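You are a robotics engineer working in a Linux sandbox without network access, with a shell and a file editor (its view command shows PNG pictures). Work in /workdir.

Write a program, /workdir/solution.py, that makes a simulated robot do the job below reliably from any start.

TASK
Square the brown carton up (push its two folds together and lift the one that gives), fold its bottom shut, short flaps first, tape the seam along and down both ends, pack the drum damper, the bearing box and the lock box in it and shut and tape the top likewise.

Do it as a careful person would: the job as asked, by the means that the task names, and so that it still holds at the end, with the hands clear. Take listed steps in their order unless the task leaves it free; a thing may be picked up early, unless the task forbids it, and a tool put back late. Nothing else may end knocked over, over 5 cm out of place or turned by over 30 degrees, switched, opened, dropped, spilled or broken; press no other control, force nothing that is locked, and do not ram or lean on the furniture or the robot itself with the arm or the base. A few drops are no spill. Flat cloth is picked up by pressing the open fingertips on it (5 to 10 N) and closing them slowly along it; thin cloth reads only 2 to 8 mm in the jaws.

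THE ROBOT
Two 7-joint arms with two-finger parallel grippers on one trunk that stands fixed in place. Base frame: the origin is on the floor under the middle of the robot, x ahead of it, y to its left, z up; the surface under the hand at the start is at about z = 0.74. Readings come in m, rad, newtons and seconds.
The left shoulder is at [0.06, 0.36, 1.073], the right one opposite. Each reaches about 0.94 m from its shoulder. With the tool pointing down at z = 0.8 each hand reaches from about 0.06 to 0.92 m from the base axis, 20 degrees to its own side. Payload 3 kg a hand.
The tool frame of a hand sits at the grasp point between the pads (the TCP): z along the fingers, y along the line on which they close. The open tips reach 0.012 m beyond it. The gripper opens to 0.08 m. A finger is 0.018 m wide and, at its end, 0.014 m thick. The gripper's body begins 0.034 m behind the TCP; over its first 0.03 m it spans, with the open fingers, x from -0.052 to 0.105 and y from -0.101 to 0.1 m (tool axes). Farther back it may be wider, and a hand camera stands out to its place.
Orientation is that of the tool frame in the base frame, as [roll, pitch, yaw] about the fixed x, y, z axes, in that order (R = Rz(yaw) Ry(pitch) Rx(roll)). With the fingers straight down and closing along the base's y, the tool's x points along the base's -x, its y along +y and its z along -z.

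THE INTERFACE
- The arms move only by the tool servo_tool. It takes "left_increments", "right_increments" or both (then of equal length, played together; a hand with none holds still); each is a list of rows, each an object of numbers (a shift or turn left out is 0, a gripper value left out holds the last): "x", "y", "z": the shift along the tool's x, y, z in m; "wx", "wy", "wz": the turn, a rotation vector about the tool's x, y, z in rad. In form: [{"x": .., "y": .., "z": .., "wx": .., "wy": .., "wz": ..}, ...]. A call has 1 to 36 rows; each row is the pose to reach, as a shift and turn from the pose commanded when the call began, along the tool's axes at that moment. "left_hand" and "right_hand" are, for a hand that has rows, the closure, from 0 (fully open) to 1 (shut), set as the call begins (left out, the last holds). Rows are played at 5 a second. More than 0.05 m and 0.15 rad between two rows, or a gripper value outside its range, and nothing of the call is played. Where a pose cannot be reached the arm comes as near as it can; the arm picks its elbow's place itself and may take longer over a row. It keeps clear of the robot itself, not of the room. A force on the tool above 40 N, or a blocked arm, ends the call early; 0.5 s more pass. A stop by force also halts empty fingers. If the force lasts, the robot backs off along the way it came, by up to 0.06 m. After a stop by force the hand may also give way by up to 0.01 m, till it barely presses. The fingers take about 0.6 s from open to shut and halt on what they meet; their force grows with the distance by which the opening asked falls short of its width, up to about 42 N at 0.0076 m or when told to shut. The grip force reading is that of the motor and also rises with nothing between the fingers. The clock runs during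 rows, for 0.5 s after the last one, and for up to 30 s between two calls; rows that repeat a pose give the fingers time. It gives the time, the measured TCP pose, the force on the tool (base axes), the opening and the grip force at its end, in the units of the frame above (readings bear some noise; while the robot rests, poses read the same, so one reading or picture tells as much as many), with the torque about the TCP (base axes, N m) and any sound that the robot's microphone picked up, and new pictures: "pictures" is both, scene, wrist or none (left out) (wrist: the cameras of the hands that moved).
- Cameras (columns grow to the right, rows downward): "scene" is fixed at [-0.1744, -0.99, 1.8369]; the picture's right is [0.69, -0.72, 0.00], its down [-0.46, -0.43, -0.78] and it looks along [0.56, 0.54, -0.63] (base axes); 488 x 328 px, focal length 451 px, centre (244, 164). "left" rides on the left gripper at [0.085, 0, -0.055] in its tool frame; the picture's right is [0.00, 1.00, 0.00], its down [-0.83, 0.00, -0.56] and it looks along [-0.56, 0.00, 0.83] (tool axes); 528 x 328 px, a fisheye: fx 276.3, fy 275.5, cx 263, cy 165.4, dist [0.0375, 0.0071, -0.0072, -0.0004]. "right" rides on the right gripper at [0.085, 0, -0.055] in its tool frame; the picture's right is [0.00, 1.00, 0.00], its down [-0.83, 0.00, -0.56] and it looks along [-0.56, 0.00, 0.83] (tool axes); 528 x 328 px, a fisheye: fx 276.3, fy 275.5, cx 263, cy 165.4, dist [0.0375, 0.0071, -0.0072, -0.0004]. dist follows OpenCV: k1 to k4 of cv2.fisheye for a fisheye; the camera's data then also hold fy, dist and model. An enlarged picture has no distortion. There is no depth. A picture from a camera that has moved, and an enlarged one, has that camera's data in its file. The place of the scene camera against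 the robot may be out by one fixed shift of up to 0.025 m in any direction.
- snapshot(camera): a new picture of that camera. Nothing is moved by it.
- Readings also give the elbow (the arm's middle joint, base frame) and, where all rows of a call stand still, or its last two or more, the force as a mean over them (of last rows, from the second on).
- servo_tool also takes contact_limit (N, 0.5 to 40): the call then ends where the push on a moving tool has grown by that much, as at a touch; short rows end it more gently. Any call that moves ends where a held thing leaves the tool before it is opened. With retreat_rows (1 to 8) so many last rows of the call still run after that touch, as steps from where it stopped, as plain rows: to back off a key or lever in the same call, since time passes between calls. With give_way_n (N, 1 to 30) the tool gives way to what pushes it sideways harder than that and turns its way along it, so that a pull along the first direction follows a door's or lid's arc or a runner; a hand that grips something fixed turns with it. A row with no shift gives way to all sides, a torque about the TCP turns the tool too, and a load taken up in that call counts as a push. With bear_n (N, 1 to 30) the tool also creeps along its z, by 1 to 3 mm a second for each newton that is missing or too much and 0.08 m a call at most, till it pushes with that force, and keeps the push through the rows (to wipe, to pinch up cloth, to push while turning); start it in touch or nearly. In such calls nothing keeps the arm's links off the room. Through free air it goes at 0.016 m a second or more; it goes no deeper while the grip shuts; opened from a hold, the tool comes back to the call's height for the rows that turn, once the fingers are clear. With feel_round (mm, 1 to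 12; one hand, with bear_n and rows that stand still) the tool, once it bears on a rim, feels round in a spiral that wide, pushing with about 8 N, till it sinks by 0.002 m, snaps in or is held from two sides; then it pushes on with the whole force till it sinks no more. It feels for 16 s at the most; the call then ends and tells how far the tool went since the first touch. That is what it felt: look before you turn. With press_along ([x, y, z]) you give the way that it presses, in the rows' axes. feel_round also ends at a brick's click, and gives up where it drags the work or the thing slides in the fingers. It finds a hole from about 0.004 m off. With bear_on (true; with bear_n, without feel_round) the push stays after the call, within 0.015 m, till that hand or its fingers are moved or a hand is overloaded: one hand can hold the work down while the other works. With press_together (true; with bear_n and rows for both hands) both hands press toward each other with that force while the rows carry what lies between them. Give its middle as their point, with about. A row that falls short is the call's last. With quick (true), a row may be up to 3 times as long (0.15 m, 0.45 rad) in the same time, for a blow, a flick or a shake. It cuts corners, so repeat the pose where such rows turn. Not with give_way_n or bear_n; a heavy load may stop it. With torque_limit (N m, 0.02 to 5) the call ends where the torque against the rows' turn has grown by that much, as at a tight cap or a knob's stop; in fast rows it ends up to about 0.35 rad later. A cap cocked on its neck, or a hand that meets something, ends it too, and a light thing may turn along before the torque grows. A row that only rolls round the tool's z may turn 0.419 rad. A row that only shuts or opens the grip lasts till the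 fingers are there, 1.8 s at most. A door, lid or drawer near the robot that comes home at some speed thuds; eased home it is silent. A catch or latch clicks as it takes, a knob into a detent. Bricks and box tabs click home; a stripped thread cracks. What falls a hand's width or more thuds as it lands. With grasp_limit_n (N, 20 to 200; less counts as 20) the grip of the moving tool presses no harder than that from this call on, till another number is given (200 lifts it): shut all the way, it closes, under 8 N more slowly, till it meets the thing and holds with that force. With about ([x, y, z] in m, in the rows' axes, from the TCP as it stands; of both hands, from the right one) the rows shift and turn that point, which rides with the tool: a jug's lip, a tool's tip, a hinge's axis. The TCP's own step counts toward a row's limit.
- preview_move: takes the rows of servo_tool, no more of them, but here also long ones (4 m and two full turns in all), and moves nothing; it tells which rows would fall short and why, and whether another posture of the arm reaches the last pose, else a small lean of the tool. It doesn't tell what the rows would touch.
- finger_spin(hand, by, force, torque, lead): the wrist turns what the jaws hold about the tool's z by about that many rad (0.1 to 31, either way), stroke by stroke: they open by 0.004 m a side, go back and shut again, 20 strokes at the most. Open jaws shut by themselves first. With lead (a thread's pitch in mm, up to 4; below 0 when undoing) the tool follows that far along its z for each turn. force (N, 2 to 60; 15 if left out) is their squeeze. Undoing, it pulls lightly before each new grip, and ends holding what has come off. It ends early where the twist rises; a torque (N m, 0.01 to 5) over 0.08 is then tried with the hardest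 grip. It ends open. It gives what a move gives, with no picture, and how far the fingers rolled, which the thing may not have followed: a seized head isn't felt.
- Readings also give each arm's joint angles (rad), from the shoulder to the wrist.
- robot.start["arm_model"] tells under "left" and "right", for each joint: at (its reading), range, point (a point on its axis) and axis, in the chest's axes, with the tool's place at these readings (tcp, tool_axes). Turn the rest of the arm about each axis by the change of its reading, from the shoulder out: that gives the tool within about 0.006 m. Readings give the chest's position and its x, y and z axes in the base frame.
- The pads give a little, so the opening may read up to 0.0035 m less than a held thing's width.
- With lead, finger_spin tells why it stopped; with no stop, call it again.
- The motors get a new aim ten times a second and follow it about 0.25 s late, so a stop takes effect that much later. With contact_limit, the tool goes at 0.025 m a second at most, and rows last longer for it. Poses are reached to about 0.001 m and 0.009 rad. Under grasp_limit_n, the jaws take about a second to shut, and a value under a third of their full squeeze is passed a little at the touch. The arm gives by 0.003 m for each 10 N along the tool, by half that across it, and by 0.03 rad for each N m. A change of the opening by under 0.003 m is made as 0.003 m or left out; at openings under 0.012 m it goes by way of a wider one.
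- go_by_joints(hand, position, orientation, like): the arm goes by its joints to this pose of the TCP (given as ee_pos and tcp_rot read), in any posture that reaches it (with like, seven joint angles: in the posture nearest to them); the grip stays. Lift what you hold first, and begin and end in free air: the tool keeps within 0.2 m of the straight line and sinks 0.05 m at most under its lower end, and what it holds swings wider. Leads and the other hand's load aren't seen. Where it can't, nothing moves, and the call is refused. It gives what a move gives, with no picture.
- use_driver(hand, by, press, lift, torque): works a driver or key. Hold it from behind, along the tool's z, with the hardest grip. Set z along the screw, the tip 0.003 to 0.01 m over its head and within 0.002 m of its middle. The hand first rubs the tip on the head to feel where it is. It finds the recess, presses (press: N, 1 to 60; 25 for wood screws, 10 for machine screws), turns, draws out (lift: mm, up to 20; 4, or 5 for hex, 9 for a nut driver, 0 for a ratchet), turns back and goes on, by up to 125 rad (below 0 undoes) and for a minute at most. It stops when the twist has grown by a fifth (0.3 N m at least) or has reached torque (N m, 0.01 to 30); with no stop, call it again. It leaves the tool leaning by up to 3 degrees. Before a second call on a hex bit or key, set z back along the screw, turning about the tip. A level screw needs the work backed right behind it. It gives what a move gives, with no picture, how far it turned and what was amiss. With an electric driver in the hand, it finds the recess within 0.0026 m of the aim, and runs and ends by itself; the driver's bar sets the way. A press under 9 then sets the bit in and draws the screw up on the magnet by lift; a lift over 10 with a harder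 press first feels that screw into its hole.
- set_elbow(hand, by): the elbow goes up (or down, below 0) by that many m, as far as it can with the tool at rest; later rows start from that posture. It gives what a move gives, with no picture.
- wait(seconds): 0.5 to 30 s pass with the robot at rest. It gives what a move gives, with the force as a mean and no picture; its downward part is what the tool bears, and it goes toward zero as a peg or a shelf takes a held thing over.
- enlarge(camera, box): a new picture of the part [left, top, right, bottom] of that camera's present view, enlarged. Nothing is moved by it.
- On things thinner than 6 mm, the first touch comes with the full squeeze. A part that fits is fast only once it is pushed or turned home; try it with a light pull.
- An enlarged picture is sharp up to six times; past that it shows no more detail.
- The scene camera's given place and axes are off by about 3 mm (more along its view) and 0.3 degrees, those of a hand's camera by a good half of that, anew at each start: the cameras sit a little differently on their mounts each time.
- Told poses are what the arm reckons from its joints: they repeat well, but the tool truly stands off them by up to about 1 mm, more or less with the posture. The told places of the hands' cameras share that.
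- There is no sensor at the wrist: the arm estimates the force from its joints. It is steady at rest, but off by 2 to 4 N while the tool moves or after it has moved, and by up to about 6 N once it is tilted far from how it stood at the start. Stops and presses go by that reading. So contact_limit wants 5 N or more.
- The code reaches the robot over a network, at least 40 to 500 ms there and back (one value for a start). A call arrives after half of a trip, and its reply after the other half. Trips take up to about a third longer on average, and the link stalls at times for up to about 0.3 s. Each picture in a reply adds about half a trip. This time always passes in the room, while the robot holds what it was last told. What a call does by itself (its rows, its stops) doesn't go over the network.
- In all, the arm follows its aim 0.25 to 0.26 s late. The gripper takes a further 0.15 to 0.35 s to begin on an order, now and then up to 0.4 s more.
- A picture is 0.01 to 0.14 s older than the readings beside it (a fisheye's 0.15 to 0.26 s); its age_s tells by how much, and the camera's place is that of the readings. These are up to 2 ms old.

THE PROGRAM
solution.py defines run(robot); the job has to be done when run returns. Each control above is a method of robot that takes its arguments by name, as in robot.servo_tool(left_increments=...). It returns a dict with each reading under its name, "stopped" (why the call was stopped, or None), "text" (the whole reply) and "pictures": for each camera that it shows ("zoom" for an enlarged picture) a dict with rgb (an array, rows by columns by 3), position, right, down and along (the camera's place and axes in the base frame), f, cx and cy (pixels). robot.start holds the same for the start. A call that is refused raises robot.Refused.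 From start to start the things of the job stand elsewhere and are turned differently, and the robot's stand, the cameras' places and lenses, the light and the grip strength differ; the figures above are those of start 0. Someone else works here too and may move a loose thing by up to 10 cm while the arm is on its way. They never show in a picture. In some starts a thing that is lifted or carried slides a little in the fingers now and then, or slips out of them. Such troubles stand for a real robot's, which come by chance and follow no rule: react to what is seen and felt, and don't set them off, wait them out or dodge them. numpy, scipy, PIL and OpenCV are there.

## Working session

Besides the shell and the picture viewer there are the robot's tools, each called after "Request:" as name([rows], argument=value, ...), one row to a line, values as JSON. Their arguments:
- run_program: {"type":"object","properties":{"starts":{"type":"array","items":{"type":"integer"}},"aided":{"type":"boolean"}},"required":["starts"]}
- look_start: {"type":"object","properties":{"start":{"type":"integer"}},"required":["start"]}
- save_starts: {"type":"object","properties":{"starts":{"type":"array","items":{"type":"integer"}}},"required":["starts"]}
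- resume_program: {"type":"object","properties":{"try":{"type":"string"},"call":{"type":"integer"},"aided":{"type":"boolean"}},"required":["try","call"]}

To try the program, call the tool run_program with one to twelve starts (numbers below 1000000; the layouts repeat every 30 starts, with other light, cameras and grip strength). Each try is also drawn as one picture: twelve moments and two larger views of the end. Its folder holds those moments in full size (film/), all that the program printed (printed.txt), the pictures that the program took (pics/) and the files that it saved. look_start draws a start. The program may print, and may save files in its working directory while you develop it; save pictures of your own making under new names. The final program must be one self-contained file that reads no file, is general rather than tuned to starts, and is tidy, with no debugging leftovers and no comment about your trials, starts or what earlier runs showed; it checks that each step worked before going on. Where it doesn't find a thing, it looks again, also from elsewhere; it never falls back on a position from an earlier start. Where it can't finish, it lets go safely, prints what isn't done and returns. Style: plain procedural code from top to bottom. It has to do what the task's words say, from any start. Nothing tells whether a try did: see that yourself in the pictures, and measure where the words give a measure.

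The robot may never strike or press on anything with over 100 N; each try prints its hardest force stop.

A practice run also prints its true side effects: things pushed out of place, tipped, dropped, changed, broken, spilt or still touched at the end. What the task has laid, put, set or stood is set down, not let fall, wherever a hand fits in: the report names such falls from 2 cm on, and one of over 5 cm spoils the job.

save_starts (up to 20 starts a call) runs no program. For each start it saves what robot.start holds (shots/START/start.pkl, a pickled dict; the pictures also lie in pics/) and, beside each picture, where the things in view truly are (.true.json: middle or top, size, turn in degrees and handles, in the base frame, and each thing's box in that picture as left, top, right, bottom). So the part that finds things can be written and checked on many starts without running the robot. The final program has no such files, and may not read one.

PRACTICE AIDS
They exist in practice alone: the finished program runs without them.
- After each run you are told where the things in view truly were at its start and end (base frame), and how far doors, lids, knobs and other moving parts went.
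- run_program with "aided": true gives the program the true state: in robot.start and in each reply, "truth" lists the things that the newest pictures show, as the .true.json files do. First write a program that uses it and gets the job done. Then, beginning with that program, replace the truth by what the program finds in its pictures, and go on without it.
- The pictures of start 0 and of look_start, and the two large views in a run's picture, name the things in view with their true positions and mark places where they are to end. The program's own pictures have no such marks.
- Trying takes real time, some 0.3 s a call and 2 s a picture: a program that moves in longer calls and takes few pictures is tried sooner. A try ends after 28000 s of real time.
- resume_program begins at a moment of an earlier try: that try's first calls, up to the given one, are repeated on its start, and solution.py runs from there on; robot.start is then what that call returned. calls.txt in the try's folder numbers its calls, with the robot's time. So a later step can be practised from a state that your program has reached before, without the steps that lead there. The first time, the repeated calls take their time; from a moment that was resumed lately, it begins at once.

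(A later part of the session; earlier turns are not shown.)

```bash
cd /workdir && ls && cat p1_base.py && cat p2_see.py
```

```text
aid.py
e1.py
e10.py
e11.py
e12.py
e13.py
e14.py
e15.py
e16.py
e17.py
e18.py
e19.py
e2.py
e3.py
e4.py
e5.py
e6.py
e7.py
e8.py
e9.py
fake.py
gun.py
kin.py
lib.py
mk.sh
mk2.sh
mk3.py
mont.py
ov.py
p1_base.py
p2_see.py
p3_job.py
pics
runs
shots
solution.py
start0
t1.py
t2.py
v
x1.py
x2.py
x3.py
"""Square up a flat carton, shut and tape its bottom, pack three parts, shut and tape its top.

Lengths are in m and angles in degrees. Poses are 4 x 4 matrices in the base frame.
"""
import re
from contextlib import suppress
from types import SimpleNamespace

import cv2
import numpy as np
from scipy.spatial.transform import Rotation

X, Y, Z = np.eye(3)
HANDS = ("left", "right")
SIDE = {"left": 1, "right": -1}
TABLE = 0.74

# The carton: inner length and width, wall height, flap length, board thickness.
LENGTH, WIDTH, WALL, FLAP, BOARD = 0.21, 0.15, 0.101, 0.076, 0.0035

DAMPER, BEARING, LOCK = "drum damper", "bearing box", "lock box"
PARTS = {DAMPER: (0.166, 0.026, 0.027), BEARING: (0.056, 0.056, 0.024), LOCK: (0.09, 0.05, 0.038)}

# The tape gun's frame lies on the table under its middle, x toward its roller.
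GUN_HANDLE = 0.022
GUN_GRIP = np.array([-0.041, -0.017, 0.029])
GUN_ROLLER = np.array([0.141, -0.0505, 0.029])

S = SimpleNamespace()  # the robot, its last reply, the commanded poses and what has been seen


class NotDone(Exception):
    """A step could not be finished."""


def must(worked, trouble):
    if not worked:
        raise NotDone(trouble)


# ---------------------------------------------------------------- geometry

def unit(v):
    return np.asarray(v, float) / np.linalg.norm(v)


def sin(angle):
    return np.sin(np.radians(angle))


def cos(angle):
    return np.cos(np.radians(angle))


def wrap(angle, period=360):
    return (angle + period / 2) % period - period / 2


def bearing_of(v):
    return np.degrees(np.arctan2(v[1], v[0]))


def rot(axis, angle):
    return Rotation.from_rotvec(unit(axis) * np.radians(angle)).as_matrix()


def pose(place=(0, 0, 0), axes=np.eye(3)):
    T = np.eye(4)
    T[:3, :3], T[:3, 3] = axes, place
    return T


def on_table(x, y, yaw=0):
    return pose([x, y, TABLE], rot(Z, yaw))


def inv(T):
    return pose(-T[:3, :3].T @ T[:3, 3], T[:3, :3].T)


def at(T, points):
    return np.asarray(points, float) @ T[:3, :3].T + T[:3, 3]


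def shifted(T, shift):
    return pose(T[:3, 3] + shift, T[:3, :3])


def raised(T, height):
    return shifted(T, Z * height)


def turn_between(A, B):
    return Rotation.from_matrix(A[:3, :3].T @ B[:3, :3]).as_rotvec()


def apart(A, B):
    return np.linalg.norm(A[:3, 3] - B[:3, 3]), np.degrees(np.linalg.norm(turn_between(A, B)))


def blend(A, B, s):
    turn = Rotation.from_rotvec(s * turn_between(A, B)).as_matrix()
    return pose(A[:3, 3] + s * (B[:3, 3] - A[:3, 3]), A[:3, :3] @ turn)


def corners(low, high):
    return np.array([(x, y, z) for x in (low[0], high[0]) for y in (low[1], high[1]) for z in (low[2], high[2])])


def downward(heading, tilt=0):
    """Tool axes with the fingers down, the camera toward heading and the wrist leaning away from it by tilt."""
    return rot(Z, heading) @ rot(Y, -tilt) @ np.diag([1.0, -1.0, -1.0])


def fingertip(place, axes, edge):
    """The tool pose that puts a fingertip edge at place: +1 is the camera's side, -1 the other."""
    return pose(place, axes) @ pose([-0.008 * edge, 0, -0.012])


def shoulder(hand):
    return np.array([0.06, 0.36 * SIDE[hand], 1.073])


def azimuth(hand, T):
    return bearing_of(at(T, [0, 0, -0.21]) - shoulder(hand))


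def wrist_roll(hand, T):
    """About how far the last joint is turned at T; it has room from -209 to 119."""
    x, y = T[:3, 0], T[:3, 1]
    return wrap(SIDE[hand] * (bearing_of([x[0] - y[1], x[1] + y[0]]) - azimuth(hand, T)) - 135) - 45


def heading_of(hand, T):
    """The camera's heading, counted within the range that the wrist can roll through."""
    return azimuth(hand, T) + SIDE[hand] * (wrist_roll(hand, T) + 180)


def in_reach(hand, T):
    """Whether the arm gets to T without being stretched out and with room left in its wrist."""
    x, y, z = at(inv(T), shoulder(hand))
    out = (at(T, [0, 0, -0.21]) - shoulder(hand))[:2]
    lean = np.degrees(np.arcsin(T[:2, 2] @ unit(out)))
    return np.hypot(np.hypot(x, y) - 0.088, z + 0.21) < 0.695 and -190 < wrist_roll(hand, T) < 90 and lean < 150 * np.linalg.norm(out) - 46


# ---------------------------------------------------------------- moving

def reading(hand, name):
    return np.array(S.reply[f"{hand}_{name}"])


def measured(hand):
    return pose(reading(hand, "ee_pos"), Rotation.from_euler("xyz", reading(hand, "tcp_rot")).as_matrix())


def jaws(hand):
    return float(reading(hand, "gripper_width"))


def row_to(start, T):
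    values = [*at(inv(start), T[:3, 3]), *turn_between(start, T)]
    return dict(zip(("x", "y", "z", "wx", "wy", "wz"), map(float, values)))


def move(left=None, right=None, step=0.04, turn=8.0, rest=0, opening=None, **options):
    """Take the hands through their poses together. Returns whether they went all the way."""
    opening = opening or {}
    ways = {hand: way if isinstance(way, list) else [way] for hand, way in zip(HANDS, (left, right)) if way is not None}
    for hand in opening:
        ways.setdefault(hand, [S.aim[hand]])
    legs = max(map(len, ways.values()))
    ways = {hand: [S.aim[hand]] + way + [way[-1]] * (legs - len(way)) for hand, way in ways.items()}
    rows = {hand: [] for hand in ways}
    for i in range(legs):
        count = max(1, int(np.ceil(max(np.max(np.divide(apart(way[i], way[i + 1]), (step, turn))) for way in ways.values()))))
        for hand, way in ways.items():
            rows[hand] += [blend(way[i], way[i + 1], (k + 1) / count) for k in range(count)]
    rows = {hand: path + path[-1:] * rest for hand, path in rows.items()}
    options.update({f"{hand}_hand": float(np.clip(1 - width / 0.08, 0, 1)) for hand, width in opening.items()})
    S.sounds = []
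    for first in range(0, max(map(len, rows.values())), 36):
        part = {hand: path[first:first + 36] for hand, path in rows.items()}
        increments = {f"{hand}_increments": [row_to(S.aim[hand], T) for T in path] for hand, path in part.items()}
        S.reply = S.robot.servo_tool(**increments, **options)
        S.sounds += re.findall(r"\b(?:rip|snap)\b", S.reply["text"])
        halted = bool(S.reply["stopped"])
        for hand, path in part.items():
            distance, angle = apart(path[-1], measured(hand))
            short = distance > 0.005 + 0.0006 * np.linalg.norm(reading(hand, "contact_force")) or angle > 5
            S.aim[hand] = measured(hand) if S.reply["stopped"] or short else path[-1]
            halted = halted or short
        if halted:
            return False
    return True


def go(left=None, right=None, **options):
    must(move(left, right, **options), f"a hand was held up ({S.reply['stopped'] or 'it fell short'})")


def set_jaws(hand, width):
    move(opening={hand: width}, rest=4)
    return jaws(hand)


def way_to(hand, T, start=None):
    """Poses on a straight line to T that roll the wrist round the side where it has room."""
    start = S.aim[hand] if start is None else start
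    first, last = heading_of(hand, start), heading_of(hand, T)
    A, B = start @ pose(axes=rot(Z, first)), T @ pose(axes=rot(Z, last))
    return [blend(A, B, s) @ pose(axes=rot(Z, -first - s * (last - first))) for s in np.linspace(0, 1, 7)[1:]]


def travel(left=None, right=None, **options):
    go(**{hand: way_to(hand, T) for hand, T in zip(HANDS, (left, right)) if T is not None}, **options)


def lift_to(height, hands=HANDS):
    """Draw the hands straight up, if they are lower."""
    ways = {hand: raised(S.aim[hand], height - S.aim[hand][2, 3]) for hand in hands if S.aim[hand][2, 3] < height - 0.005}
    if ways:
        move(**ways)


def straighten(hands=HANDS):
    """Bring the arms back to their plain posture, in which all joints have room. The hands must be in free air."""
    for hand in hands:
        joints, T = reading(hand, "joint angles"), S.aim[hand]
        if abs(joints[2]) > 0.35 or abs(joints[4]) > 1.6:
            plain = np.radians([-SIDE[hand] * azimuth(hand, T), 20, 0, 105, 0, 55, wrist_roll(hand, T)])
            with suppress(S.robot.Refused):
                S.reply = S.robot.go_by_joints(hand=hand, position=T[:3, 3].tolist(), like=plain.tolist(),
                                               orientation=Rotation.from_matrix(T[:3, :3]).as_euler("xyz").tolist())
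                S.aim[hand] = measured(hand)


# ---------------------------------------------------------------- seeing

# A hand's camera in the tool frame: its place and the way it looks.
CAMERA_PLACE, CAMERA_VIEW = np.array([0.085, 0, -0.055]), np.array([-0.56, 0, 0.83])


def look(hands=HANDS):
    S.reply = S.robot.wait(seconds=0.5)
    return [S.robot.snapshot(camera=hand)["pictures"][hand] for hand in hands]


def panels(carton):
    """The corners of the carton's walls and flaps in its own frame: x along it, z toward the end being worked on."""
    result = []
    for out, along, half, span, low, upper in ((X, Y, LENGTH / 2, WIDTH / 2, BOARD, carton.short), (-X, Y, LENGTH / 2, WIDTH / 2, BOARD, carton.short),
                                               (Y, X, WIDTH / 2, LENGTH / 2, 0, carton.long[0]), (-Y, X, WIDTH / 2, LENGTH / 2, 0, carton.long[1])):
        height = WALL / 2 - low
        result.append(corners((half, -span, -height), (half + BOARD, span, height)) @ np.array([out, along, Z]))
        for up, angle in ((Z, upper), (-Z, carton.lower)):
            axes = np.array([out * cos(angle) + up * sin(angle), along, up * cos(angle) - out * sin(angle)])
            result.append(out * (half + BOARD / 2) + up * height + corners((-BOARD / 2, 0.002 - span, 0), (BOARD / 2, span - 0.002, FLAP)) @ axes)
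    return [panel + carton.shear * panel[:, 1:2] * X for panel in result]
```

```bash
cd /workdir && cat p3_job.py
```

```text
# ---------------------------------------------------------------- looking round

def survey():
    """Look over the table from above, and again from other places while something is missing."""
    lift_to(1.0)
    found = {}
    for x, y in ((0.55, 0.0), (0.6, 0.12), (0.55, -0.14)):
        travel(pose([x, y + 0.2, 1.1], downward(180)), pose([x, y - 0.36, 1.1], downward(180)), opening={hand: 0.08 for hand in HANDS})
        pictures = look()
        see_table(pictures)
        seen = {"carton": see_flat(pictures), "tape gun": see_gun(pictures), **{name: see_part(pictures, name) for name in PARTS}}
        found.update({name: thing for name, thing in seen.items() if thing is not None})
        if len(found) == len(seen):
            break
    must(len(found) == len(seen), "not found: " + ", ".join(name for name in seen if name not in found))
    S.flat, S.gun, S.parts = found["carton"], found["tape gun"], {name: found[name] for name in PARTS}
    S.spot = np.array([max(0.655, S.edge + 0.115), np.clip(S.gun[1, 3] + 0.43, -0.08, -0.04)])


def viewing(hand, target, heading, tilt, distance):
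    """A tool pose whose camera looks at target, leaning back further where the arm needs it."""
    for lean in (tilt, 30, 45):
        axes = downward(heading, lean)
        T = pose(target - axes @ (CAMERA_PLACE + distance * CAMERA_VIEW), axes)
        if in_reach(hand, T):
            return T
    return pose(target - unit(target - shoulder(hand) * [1, 1, 0] - Z * target[2]) * 0.2 + Z * 0.26, downward(180))


def standing_by(hand, out=0.19):
    return pose([S.spot[0] - 0.04, S.spot[1] + out * SIDE[hand], 1.1], downward(90 * SIDE[hand], -10))


def stand_by(hands=HANDS):
    """Take the hands to where they are clear of the carton and look at it from both sides."""
    travel(**{hand: standing_by(hand) for hand in hands}, opening={hand: 0.08 for hand in hands})
    straighten(hands)


def check_carton(trouble):
    """Measure the carton, which should be about where and as S.carton says."""
    stand_by()
    for shift in ([-0.08, 0, 0.04], None):
        seen = see_carton(look(), S.carton)
        if seen is not None:
            S.carton = seen
            return seen
        must(shift is not None, trouble)
        go(*(shifted(S.aim[hand], shift) for hand in HANDS))


def rim():
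    """The frame in the middle of the carton's upper opening, level with the long flaps' hinges."""
    return S.carton.pose @ pose([0, 0, WALL / 2])


# ---------------------------------------------------------------- the parts

def hand_points(T, width):
    """Points on the outside of the hand at T, with the jaws that far open."""
    body = [(x, y, z) for x in (-0.02, 0.02) for y in np.linspace(-0.1, 0.1, 11) for z in (-0.034, -0.07, -0.11)]
    wrist = [(0.045 * cos(a), 0.045 * sin(a), z) for a in range(0, 360, 45) for z in (-0.11, -0.16, -0.21)]
    fingers = [(x, side * (width / 2 + y), z) for x in (-0.009, 0.009) for side in (-1, 1) for y, z in ((0.014, 0.012), (0.026, -0.025))]
    block, camera = corners((-0.053, -0.016, -0.08), (-0.03, 0.016, -0.043)), corners((0.08, -0.015, -0.084), (0.105, 0.015, -0.055))
    return at(T, np.vstack([body, wrist, fingers, block, camera]))


def clearance(points, things):
    """The least distance from the points to the boxes round the things."""
    least = 1.0
    for thing in things:
        beyond = np.abs(at(inv(thing.pose), points) - Z * thing.size[2] / 2) - np.array(thing.size) / 2
        least = min(least, (np.linalg.norm(np.maximum(beyond, 0), axis=1) + np.minimum(beyond.max(axis=1), 0)).min())
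    return least


def obstacles(name, standing):
    """The other parts and the carton: still flat, or standing on the work spot with its long flaps spread."""
    carton = SimpleNamespace(pose=S.flat, size=(WALL + 2 * FLAP, LENGTH + WIDTH, 2 * BOARD))
    if standing:
        carton = SimpleNamespace(pose=on_table(*S.spot), size=(LENGTH + 0.02, WIDTH + 2 * FLAP, WALL + FLAP))
    return [part for other, part in S.parts.items() if other != name] + [carton]


def grips(part, packing):
    """Tool poses for a part, in its own frame.

    The hand does not fit into the carton. So for packing a part is taken at one end with the hand
    leaning back: under an upright hand its other end then hangs down to the carton's floor.
    """
    length, width, height = part.size
    headings = (0, 90, 180, 270) if abs(length - width) < 0.002 else (0, 180)
    if packing:
        back, up = min(length / 2 - 0.006, 0.05), max(height - 0.007, 0.019)
        tilt = next((a for a in range(10, 42) if (length / 2 + back) * sin(a) + up * cos(a) > 0.061), 42)
        return [pose(axes=rot(Z, heading)) @ pose([-back, 0, up], downward(0, tilt)) for heading in (headings[:1] if part.name == DAMPER else headings)]
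    middle, end = [-0.02 * (part.name == DAMPER), 0, max(height - 0.012, 0.02)], 0.03 if part.name == DAMPER else length / 2 - 0.008
    ways = ((0, 0, 0), (0, 0, 20), (0, 180, -20), (end / 2, 0, 25), (end / 2, 180, -25), (end, 0, 25), (end, 180, -25), (end, 0, 38))
    return [pose(middle, rot(Z, heading)) @ pose([-back, 0, 0], downward(camera, tilt)) for back, camera, tilt in ways for heading in headings]


def opening_for(part):
    return min(part.size[1] + 0.022, 0.08)


def best_grip(hand, part, packing, things):
    """The first of the grips within reach that has enough room round it, or the roomiest, and that room."""
    rated = [(grip, min(clearance(hand_points(part.pose @ grip, opening_for(part)), things), 0.012))
             for grip in grips(part, packing) if in_reach(hand, part.pose @ grip)]
    return max(rated, key=lambda pair: pair[1], default=(None, -0.03))


def footprint(part, margin=0.0):
    x, y = np.array(part.size[:2]) / 2 + margin
    return at(part.pose, [(a, b, 0.005) for a in np.linspace(-x, x, 7) for b in (-y, 0, y)])


def is_ready(part):
    """Whether the part lies left of where the carton is worked on, and so that it can be taken for packing."""
    return footprint(part)[:, 1].min() > S.spot[1] + 0.2 and best_grip("left", part, True, obstacles(part.name, True))[1] > 0.005


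def free_place(hand, part, grip, standing):
    """The best place for the part to wait at; if the hand reaches none, one from which the left hand can take it on."""
    things, rated = obstacles(part.name, standing), []
    for x in np.arange(S.edge + 0.06, 0.86, 0.03):
        for y in np.arange(S.spot[1] + 0.12, 0.5, 0.03):
            for yaw in (0, 45, 90):
                there = SimpleNamespace(name=part.name, size=part.size, pose=on_table(x, y, yaw))
                if is_table(footprint(there, 0.025)) and in_reach(hand, there.pose @ grip):
                    room = min(clearance(footprint(there), things) / 4, clearance(hand_points(there.pose @ grip, opening_for(part)), things), 0.012)
                    if room > 0.003:
                        rated.append((is_ready(there), room - 0.01 * np.hypot(x - 0.72, y - 0.3) - 1e-5 * yaw, there.pose))
    must(rated, f"there is no free place for the {part.name}")
    return max(rated, key=lambda entry: entry[:2])[2]


def search_part(name):
    """Look for a part all over the table."""
    lift_to(1.0)
    stand_by(["right"])
    for x, y, heading in ((0.55, 0.2, 180), (0.62, 0.36, 180), (0.62, 0.1, 90), (0.5, 0.05, 180)):
        travel(pose([x, y, 1.1], downward(heading)), opening={"left": 0.08})
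        part = see_part(look(), name)
        if part is not None:
            S.parts[name] = part
            return
    raise NotDone(f"the {name} is not to be seen")


def pick_up(hand, name, packing, standing):
    """Take a part, after a close look. Returns False if that has to be planned anew."""
    part = S.parts[name]
    grip = best_grip(hand, part, packing, obstacles(name, standing))[0]
    must(grip is not None, f"the {name} is out of reach")
    view = viewing(hand, part.pose[:3, 3], heading_of(hand, part.pose @ grip), 20, 0.26)
    if standing:
        travel(**{hand: raised(view, max(0, 0.99 - view[2, 3]))})
    travel(**{hand: view}, opening={hand: 0.08})
    straighten([hand])
    seen = see_part(look([hand]), name, part)
    if seen is None:
        search_part(name)
        return False
    S.parts[name] = seen
    distance, angle = apart(seen.pose, part.pose)
    if distance > 0.02 or angle > 12 or seen.size != part.size:
        return False
    T = seen.pose @ grip
    down = (move(**{hand: way_to(hand, raised(T, 0.09)) + [raised(T, 0.04)]}, opening={hand: opening_for(part)})
            and move(**{hand: T}, step=0.01, rest=1, contact_limit=12))
    if down and abs(set_jaws(hand, 0) - part.size[1]) < 0.006:
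        S.held = SimpleNamespace(hand=hand, part=seen, grip=grip)
        return True
    set_jaws(hand, opening_for(part))
    lift_to(TABLE + 0.14, [hand])
    return False


def still_held():
    if S.held is not None and jaws(S.held.hand) < S.held.part.size[1] - 0.008:
        S.held = None
    return S.held is not None


def set_down(place, height):
    """Carry the held part to a place at that height above it and lower it till it stands on the table."""
    hand, part, T = S.held.hand, S.held.part, place @ S.held.grip
    start = raised(S.aim[hand], max(0, T[2, 3] + height - S.aim[hand][2, 3]))
    go(**{hand: [start] + way_to(hand, raised(T, height), start)}, rest=1)
    if still_held():
        move(**{hand: raised(T, 0.015)})
        move(**{hand: raised(T, -0.001)}, step=0.005, rest=1, contact_limit=8)
        set_jaws(hand, opening_for(part))
        part.pose, S.held = place, None
        lift_to(TABLE + max(height, 0.14), [hand])
    else:
        search_part(part.name)


def make_ready(name, standing):
    """Move a part till it is ready; the right hand fetches what lies too far off for the left."""
    for _ in range(7):
        part = S.parts[name]
        if is_ready(part):
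            return
        hand = "right" if best_grip("left", part, False, obstacles(name, standing))[0] is None else "left"
        other = HANDS[hand == "left"]
        travel(**{other: standing_by(other, 0.36)})
        if pick_up(hand, name, False, standing):
            set_down(free_place(hand, S.held.part, S.held.grip, standing), 0.055)
    raise NotDone(f"the {name} could not be moved aside")


def clear_work_spot():
    for name in sorted(PARTS, key=lambda name: S.parts[name].pose[1, 3]):
        make_ready(name, False)


# ---------------------------------------------------------------- squaring the carton up

def find_flat_carton():
    lift_to(0.95)
    for shift in ([0, 0, 0], [-0.06, 0, 0.03], [0.03, -0.1, 0]):
        travel(*(shifted(standing_by(hand, 0.2), np.add(shift, [0, -0.1, 0])) for hand in HANDS), opening={hand: 0.08 for hand in HANDS})
        straighten()
        S.flat = see_flat(look())
        if S.flat is not None:
            return
    raise NotDone("the flat carton is not to be seen")


def pressing(hand, places):
    """Poses with shut fingers on the places, the wrist leaning toward the shoulder as far as the reach needs."""
    toward = unit(np.cross(Z, shoulder(hand) - places[0]))
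    for lean in range(0, 30, 5):
        axes = rot(toward, lean) @ downward(90 * SIDE[hand])
        low = 0.009 * abs(axes[2, 0]) + 0.014 * abs(axes[2, 1])
        poses = [pose(place + Z * low, axes) @ pose([0, 0, -0.012]) for place in places]
        if all(in_reach(hand, raised(T, 0.06)) for T in poses):
            break
    return poses


def slide_flat_carton():
    """Press both hands on the flat carton and slide it to the work spot."""
    goal = on_table(S.spot[0], S.spot[1] - WIDTH / 2)
    for attempt in range(5):
        find_flat_carton()
        distance, angle = apart(S.flat, goal)
        if distance < 0.015 and angle < 4:
            return
        path = [blend(S.flat, goal, s) for s in np.linspace(0, 1, 9)]
        ways = {hand: pressing(hand, [at(T, [-0.035, 0.12 * SIDE[hand], 2 * BOARD]) for T in path]) for hand in HANDS}
        travel(**{hand: raised(ways[hand][0], 0.06) for hand in HANDS}, opening={hand: 0 for hand in HANDS})
        if move(**{hand: raised(ways[hand][0], 0.012) for hand in HANDS}, step=0.02):
            depth = 0.003 + 0.001 * attempt
            if move(**{hand: raised(ways[hand][0], -depth) for hand in HANDS}, step=0.004, rest=2):
                move(**{hand: [raised(T, -depth) for T in ways[hand]] for hand in HANDS}, step=0.012, rest=2)
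        move(*(raised(S.aim[hand], 0.03) for hand in HANDS), step=0.015)
    raise NotDone("the flat carton could not be slid to the work spot")


def lift_fold(heights, squeeze):
    """Push the folds together and lift the right one, then bend the walls past square so that they spring back to it."""
    fold = S.flat @ pose([0, (LENGTH + WIDTH) / 2, 0])
    level = {hand: 0.0 for hand in HANDS}

    def tip(hand, y, z, tilt):
        return fold @ fingertip([0, y, z + level[hand]], downward(90 * SIDE[hand], -tilt), -1)

    def beside(out, left, right):
        return tip("left", out, left, 9), tip("right", -LENGTH - WIDTH - out, right, 12)

    def on_arc(angles, push):
        """The left hand stops the near wall; the right one carries the far fold round its wall's hinge."""
        ways = [], []
        for angle in angles:
            inward = np.interp(angle, (10, 18, 28, 40, 80), (push, push - 0.004, 0.004, 0.002, 0.001))
            radius = WIDTH - np.interp(angle, (70, 85), (0, 0.003))
            back = max(0, 0.036 - 0.065 * cos(angle) / sin(angle))
            ways[0].append(tip("left", back - inward, heights[0], 9))
            ways[1].append(tip("right", inward - LENGTH - radius * cos(angle), 0.004 + radius * sin(angle), np.interp(angle, (30, 90), (12, 24))))
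        return ways

    def pushing():
        return (reading("left", "contact_force") - reading("right", "contact_force")) @ fold[:3, 1] / 2

    travel(*beside(0.015, 0.08, 0.08), opening={hand: 0.04 for hand in HANDS})
    go(*beside(0.012, 0.007, 0.008), step=0.015, rest=1)
    move(*beside(0.012, 0.001, 0.002), step=0.001, rest=3)
    for hand, low in zip(HANDS, (0.0028, 0.0037)):
        level[hand] = float(np.clip(at(measured(hand), [-0.008, 0, 0.012])[2] - TABLE - low, -0.002, 0.002))
    go(*beside(0.008, *heights), step=0.004, rest=1)
    opened = move(*beside(-0.008, *heights), step=0.004, rest=1) and move(*on_arc([10], squeeze), step=0.008, rest=2) and pushing() > 6
    opened = opened and move(*on_arc([18, 28], squeeze), step=0.008, rest=2) and pushing() < 13
    if not opened:
        move(*beside(-0.006, *heights), step=0.006)
        move(*beside(0.015, *heights), step=0.006)
        return False
    go(*on_arc(range(40, 101, 10), squeeze), step=0.008, turn=3.5, rest=1)
    go([shifted(S.aim["left"], [0, 0.03, 0.01]), shifted(S.aim["left"], [0, 0.07, 0.15])])
    move(right=on_arc([110, 120, 128, 134], squeeze)[1], step=0.008, rest=30)
    go(right=on_arc([125, 115, 105, 95, 85, 75], squeeze)[1], step=0.01)
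    go(right=shifted(S.aim["right"], [0, -0.04, 0.05]), step=0.02)
    lying = fold @ pose([0, -LENGTH / 2, WIDTH / 2 + BOARD], np.column_stack([Y, -Z, -X]))
< truncated lines 307-431 >
..., behind = rot(Y, -15), np.interp(angle, (75, 90), (0.054, 0.04))
        return rim() @ pose(place + [-out, 0.045, 0] - lean @ X * behind, lean @ downward(90)) @ pose([0, 0, -0.012])

    travel(raised(pusher(0, 0.018), 0.06), raised(holder(0, 0.018), 0.06), opening={hand: 0.08 for hand in HANDS})
    go(pusher(0, 0.018), holder(0, 0.018), step=0.02)
    go([pusher(a) for a in (0, 15, 35, 55, 72, 85, 90, 90)], [holder(a) for a in (0, 15, 30, 40, 50, 62, 75, 90)], step=0.006, rest=2)
    go([shifted(S.aim["left"], [-0.012, 0.005, 0.025]), shifted(S.aim["left"], [-0.04, 0.07, 0.1])], step=0.025)


def at_long_flap(hand, angle):
    """The pose in which the hand's fingertips bear on the long flap of its side."""
    place, normal = on_flap(SIDE[hand] * Y, WIDTH / 2, angle, np.interp(angle, (-78, 0, 45), (0.055, 0.064, 0.048)))
    axes = downward(90 * SIDE[hand], np.interp(angle, (-78, 0, 45, 90), (-75, -60, -60, -47)))
    return rim() @ pose(place + normal * 0.008 * abs(normal @ axes[:, 0]), axes) @ pose([0, 0, -0.012])


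def at_flap_edge(hand, angle):
    """The pose in which the fingers' ends bear on the long flap's edge, so that they also press the carton down."""
    corner = on_flap(SIDE[hand] * Y, WIDTH / 2, angle, FLAP - 0.003)[0]
    return rim() @ pose(corner, downward(90 * SIDE[hand], np.interp(angle, (15, 45), (-35, -47)))) @ pose([0.001, 0, -0.012])


def fold_long_flap(hand, along):
    """Fold the long flap on the hand's side shut from where it rests, that far along it, and keep it down."""
    rest = S.carton.long[HANDS.index(hand)]
    if -20 < rest < 40:
        path = [at_flap_edge(hand, a) for a in np.linspace(rest, 45, 7)] + [at_long_flap(hand, a) for a in (65, 78, 90)]
        before = path[0] @ pose([0, 0, -0.015])
    else:
        path = [at_long_flap(hand, a) for a in np.linspace(max(rest - 15, -80), 90, 12)]
        before = shifted(path[0], [0, 0.04 * SIDE[hand], 0.015])
    before, *path = (shifted(T, rim()[:3, 0] * along) for T in [before] + path)
    travel(**{hand: shifted(before, [0, 0.02 * SIDE[hand], rim()[2, 3] + 0.14 - before[2, 3]])}, opening={hand: 0.064})
    go(**{hand: before}, step=0.025)
    go(**{hand: path}, step=0.006, rest=2)


def fold_long_flaps():
    """Fold the long flaps over the short ones; the left hand is left holding both, a finger on either side of the seam."""
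    def across_seam(z, y=0.0):
        return rim() @ fingertip([-0.07, y, z], downward(180, -40), 1)

    fold_long_flap("left", 0)
    lift_to(rim()[2, 3] + 0.13, ["right"])
    fold_long_flap("right", 0.05)
    go([at_long_flap("left", a) for a in (75, 60, 45, 30, 15)], step=0.02)
    go(shifted(S.aim["left"], [-0.04, 0.04, 0.05]))
    travel(across_seam(0.1, 0.03), opening={"left": 0.08})
    go([across_seam(0.058, 0.024), across_seam(0.032)], step=0.012)
    go(across_seam(0.022), rest=3, opening={"left": 0.052})
    free = reading("left", "contact_force")[2]
    go(across_seam(-0.002), step=0.01, rest=2)
    must(reading("left", "contact_force")[2] - free < 25, "the long flaps do not lie shut under the hand")
    go(right=[shifted(S.aim["right"], [0, -0.01, 0.03]), shifted(S.aim["right"], [0, -0.14, 0.14])])
    S.carton.short, S.carton.long = 90, [90, 90]


def shut_bottom():
    crease_short_flaps()
    must(check_carton("the carton was upset while its bottom was folded").short > 50, "the short bottom flaps did not fold")
    bring_to_spot("the carton could not be turned round")
    hold = rim() @ pose([0, -0.042, 0.011], downward(-90))
    travel(right=raised(hold, 0.1), opening={"right": 0.08})
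    go(right=raised(hold, 0.045))
    go(right=hold, step=0.008, rest=2)
    fold_long_flaps()


def shut_top():
    fold_short_flaps()
    fold_long_flaps()


def spread_long_flaps():
    """Bend both long top flaps outward, so that the hand gets down to the rim."""
    def inside(angles, up=0.0):
        ways = []
        for hand in HANDS:
            out, axes = SIDE[hand] * Y, downward(90 * SIDE[hand], -12)
            places = [on_flap(out, WIDTH / 2, -angle, 0.052) for angle in angles]
            ways.append([rim() @ pose(place - normal * (BOARD + 0.008 * abs(normal @ axes[:, 0])) + up * Z, axes) @ pose([0, 0, -0.012])
                         for place, normal in places])
        return ways

    travel(*(way[0] for way in inside([-14], 0.05)), opening={hand: 0.064 for hand in HANDS})
    go(*inside([-14]), step=0.02)
    go(*inside([0, 15, 30, 45, 60, 75, 90, 105, 120, 130]), step=0.008, rest=6)
    go(*inside([110, 90, 70, 55]), step=0.012)
    go(*(raised(S.aim[hand], 0.07) for hand in HANDS))
    S.carton.long = [-70, -70]
    must(max(check_carton("the top flaps did not spread").long) < -45, "the top flaps did not spread")


# ---------------------------------------------------------------- packing

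# Where the hand lets each part go, in the rim's frame: x, y and its camera's heading.
BERTHS = {DAMPER: (-0.04, -0.027, -9), BEARING: (0.045, 0.012, 180), LOCK: (-0.046, 0.016, 0)}


def lower_into_carton(part):
    """Carry the held part over the carton and down till the hand meets the rim. Returns whether it got there."""
    x, y, heading = BERTHS[part.name]
    T = rim() @ pose([x, y, -0.031], downward(heading))
    start = raised(S.aim["left"], T[2, 3] + 0.17 - S.aim["left"][2, 3])
    if move([start] + way_to("left", raised(T, 0.17), start) + [raised(T, 0.06)], step=0.03, rest=1):
        move(T, step=0.006, rest=1, contact_limit=15)
    return apart(measured("left"), T)[0] < 0.012


def pack(name):
    for _ in range(6):
        make_ready(name, True)
        if not pick_up("left", name, True, True):
            continue
        part = S.held.part
        if lower_into_carton(part) and still_held():
            set_jaws("left", part.size[1] + 0.008)
            S.held = None
        lift_to(rim()[2, 3] + 0.14, ["left"])
        if still_held():
            set_down(part.pose, 0.24)
        check_carton("the carton was upset while it was packed")
        if see_inside(look(), name):
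            del S.parts[name]
            return
        search_part(name)
    raise NotDone(f"the {name} could not be packed")


# ---------------------------------------------------------------- taping

def gun_hold():
    """The tool pose in the gun's frame. The hand leans over the handle, so that the heavy nose has no room to sink."""
    return pose(GUN_GRIP, downward(180, -20))


def find_gun():
    """Look at the tape gun from close by until it is seen twice in one place."""
    for attempt in range(6):
        travel(right=viewing("right", S.gun[:3, 3], bearing_of(S.gun[:3, 0]) + 180, 0, 0.34), opening={"right": 0.08})
        straighten(["right"])
        seen = see_gun(look(["right"]))
        if seen is None:
            travel(right=pose([0.52 + 0.06 * (attempt % 2), -0.34 - 0.05 * attempt, 1.12], downward(180)))
            seen = see_gun(look(["right"]))
            S.gun = S.gun if seen is None else seen
            continue
        distance, angle = apart(seen, S.gun)
        S.gun = seen
        if distance < 0.02 and angle < 10:
            return
    raise NotDone("the tape gun is not to be seen")


def take_gun():
    for _ in range(5):
        find_gun()
        T = S.gun @ gun_hold()
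        down = (move(right=way_to("right", raised(T, 0.1)) + [raised(T, 0.04)], opening={"right": 0.048})
                and move(right=T, step=0.01, rest=1, contact_limit=12))
        if down and abs(set_jaws("right", 0) - GUN_HANDLE) < 0.004:
            S.gun_in_hand, S.gun_home = True, S.gun if S.gun_home is None else S.gun_home
            return
        set_jaws("right", 0.048)
        lift_to(TABLE + 0.2, ["right"])
    raise NotDone("the tape gun could not be taken")


def gun_held():
    S.gun_in_hand = S.gun_in_hand and jaws("right") > GUN_HANDLE - 0.008
    return S.gun_in_hand


def put_gun_back():
    """Lay the gun where it lay at first. Returns False if it has left the fingers on the way."""
    T = S.gun_home @ gun_hold()
    if gun_held() and S.aim["right"][2, 2] > -0.6:
        move(right=pose([0.62, -0.48, 0.98], rot(X, 45) @ T[:3, :3]), turn=7)
    if gun_held():
        move(right=[raised(T, 0.06), raised(T, 0.02)], step=0.03, turn=7)
    if gun_held():
        move(right=raised(T, -0.001), step=0.005, rest=1, contact_limit=9)
    laid = gun_held()
    if laid:
        set_jaws("right", 0.048)
        S.gun, S.gun_in_hand = S.gun_home, False
    lift_to(max(S.aim["right"][2, 3] + 0.05, TABLE + 0.2), ["right"])
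    return laid


def tidy_gun():
    """Have the gun lie in its own place."""
    for _ in range(4):
        if put_gun_back():
            return
        find_gun()
        distance, angle = apart(S.gun, S.gun_home)
        if distance < 0.015 and angle < 10:
            return
        take_gun()
    raise NotDone("the tape gun could not be put back")


def lay_tape():
    """Roll a strip up the far end, along the seam and down the near end, while the left hand holds the flaps shut.

    On the ends the roller's pressure is told by its lag behind the aim, on the seam by the force reading.
    Returns whether the tape was heard to run all the way in one piece and to be cut, or None if none was laid.
    """
    top = rim() @ pose([0, 0, BOARD / 2])
    roller = pose(-GUN_ROLLER) @ gun_hold()
    leg = -WALL / 2

    def gun(x, z, lean, y=0.0):
        """The tool pose with the roller's axle at x, y, z and the gun's handle leaning toward the robot."""
        return top @ pose([x, y, z], rot(Y, -lean) @ np.column_stack([-Z, X, -Y])) @ roller

    def lag():
        return at(inv(top) @ measured("right") @ inv(roller), [0, 0, 0])[0] - at(inv(top) @ S.aim["right"] @ inv(roller), [0, 0, 0])[0]

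    def from_side(z, x=0.02, y=0.055):
        return top @ fingertip([x, y, z], downward(90, -45), 1)

    def roll(path, step=0.005, turn=3.5):
        go(right=path, step=step, turn=turn, rest=2)
        return S.sounds

    T = S.aim["right"]
    behind = [gun(0.05, 0.05, 20, -0.25), gun(0.13, 0.045, 15, -0.1), gun(0.132, 0.03, 12), gun(0.132, leg, 3)]
    for path in ([raised(T, 0.05), pose([0.68, -0.5, 0.9], rot(X, 45) @ T[:3, :3])], behind):
        if not move(right=path, step=0.03, turn=7, rest=2):
            must(not gun_held(), "the tape gun met something on its way to the carton")
            return None
    slack, weight, start = lag(), reading("right", "contact_force")[2], []
    for x in (0.116, 0.112, 0.112, 0.112):
        start += roll(gun(x, leg, 3), 0.004)
        lack = 0.1187 - x - (lag() - slack) + 0.002 * ("rip" not in start)
        top = top @ pose([-np.clip(lack, -0.005, 0.005), 0, 0])
        if x < 0.115 and abs(lack) < 0.0015:
            break
    start += roll(gun(0.112, leg + 0.01, 3))
    if "rip" not in start:
        move(right=[shifted(S.aim["right"], [0.025, 0, 0])] + behind[2::-1], step=0.02)
        return None
    strip = []
    for z in np.arange(0.005, 0.04, 0.003):
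        strip += roll(gun(0.112, z, 3), 0.004)
        if lag() - slack < 0.0025:
            break
    roller = pose([0.011 - z, 0, 0]) @ roller
    strip += roll([gun(0.109, 0.0145, 3), gun(0.099, 0.0145, 3)], 0.004)
    for x, tries in ((0.099, 6), (0.08, 2), (0.055, 2), (0.02, 1)):
        for _ in range(tries):
            strip += roll(gun(x, 0.0115, 3))
            lack = 10 - (reading("right", "contact_force")[2] - weight)
            if abs(lack) < 3:
                break
            roller = pose([np.clip(lack * 0.00018, -0.002, 0.002), 0, 0]) @ roller
    go([shifted(S.aim["left"], [-0.01, 0, 0.025]), shifted(S.aim["left"], [-0.02, 0.08, 0.05])], step=0.02)
    go([top @ pose([-0.07, 0.14, 0.08], downward(150)), top @ pose([-0.02, 0.13, 0.07], downward(95, -10)), from_side(0.02)], opening={"left": 0.064})
    go(from_side(-0.003), step=0.008, rest=1)
    strip += roll([gun(0.02 - 0.12 * s, 0.0115 - 0.0015 * s, 3 + 32 * s) for s in np.linspace(0, 1, 13)], 0.006)
    strip += roll([gun(-0.112, 0.011, 40), gun(-0.124, 0.007, 48), gun(-0.128, -0.003, 54), gun(-0.124, -0.011, 58), gun(-0.117, -0.015, 60)], 0.004)
    top = top @ pose([np.clip(0.0028 + lag() - slack, -0.003, 0.004), 0, 0])
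    strip += roll([gun(-0.117, -0.017, 60), gun(-0.117, leg + 0.016, 60)])
    end = roll(gun(-0.117, leg, 60))
    for x, lean in ((-0.1185, 42), (-0.1175, 38), (-0.116, 36)):
        end += roll(gun(x, leg, lean))
        if end[-1:] == ["snap"]:
            break
    go(right=gun(-0.16, leg, 42), step=0.01)
    move([from_side(0.05), from_side(0.15, 0, 0.15)], [gun(-0.17, 0.05, 42), gun(-0.13, 0.05, 42, -0.22)], step=0.03)
    return start[-1] == "rip" and "snap" not in strip and strip.count("rip") > 7 and end[-1:] == ["snap"]


def tape_seam(which):
    S.gun_home = None
    for _ in range(6):
        take_gun()
        whole = lay_tape()
        if whole is None:
            put_gun_back()
            continue
        tidy_gun()
        shut = min(check_carton(f"the carton was upset while its {which} was taped").long) > 80
        if whole and shut and see_tape(look()):
            return
        fold_long_flaps()
    raise NotDone(f"the tape does not hold the {which} shut")


# ---------------------------------------------------------------- the job

def let_go():
    """Put down what is held and take the hands away."""
    move(*(shifted(S.aim[hand], [0, 0.04 * SIDE[hand], 0.06]) for hand in HANDS))
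    lift_to(1.05)
    try:
        if gun_held():
            put_gun_back()
        if still_held():
            set_down(S.held.part.pose, 0.24)
    except NotDone as trouble:
        print(f"While letting go: {trouble}.")
    move(opening={hand: 0.08 for hand in HANDS}, rest=4)
    lift_to(1.05)


STEPS = (
    ("finding the things", survey),
    ("clearing a place to work on", clear_work_spot),
    ("squaring the carton up", square_up),
    ("standing it bottom up", lambda: quarter_turn([0, -0.01, 0], "the carton did not come to stand bottom up")),
    ("folding the bottom shut", shut_bottom),
    ("taping the bottom", lambda: tape_seam("bottom")),
    ("turning the carton upright", turn_upright),
    ("spreading the top flaps", spread_long_flaps),
    ("packing the drum damper", lambda: pack(DAMPER)),
    ("packing the bearing box", lambda: pack(BEARING)),
    ("packing the lock box", lambda: pack(LOCK)),
    ("folding the top shut", shut_top),
    ("taping the top", lambda: tape_seam("top")),
)


def run(robot):
    S.robot, S.reply, S.sounds, S.held, S.gun_in_hand = robot, robot.start, [], None, False
    S.aim = {hand: measured(hand) for hand in HANDS}
    for number, (_, step) in enumerate(STEPS):
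        try:
            step()
        except (NotDone, robot.Refused) as trouble:
            print(f"Stopped: {trouble}. Not done: " + "; ".join(name for name, _ in STEPS[number:]) + ".")
            let_go()
            return
    print("The carton is packed and taped at the bottom and the top.")
```

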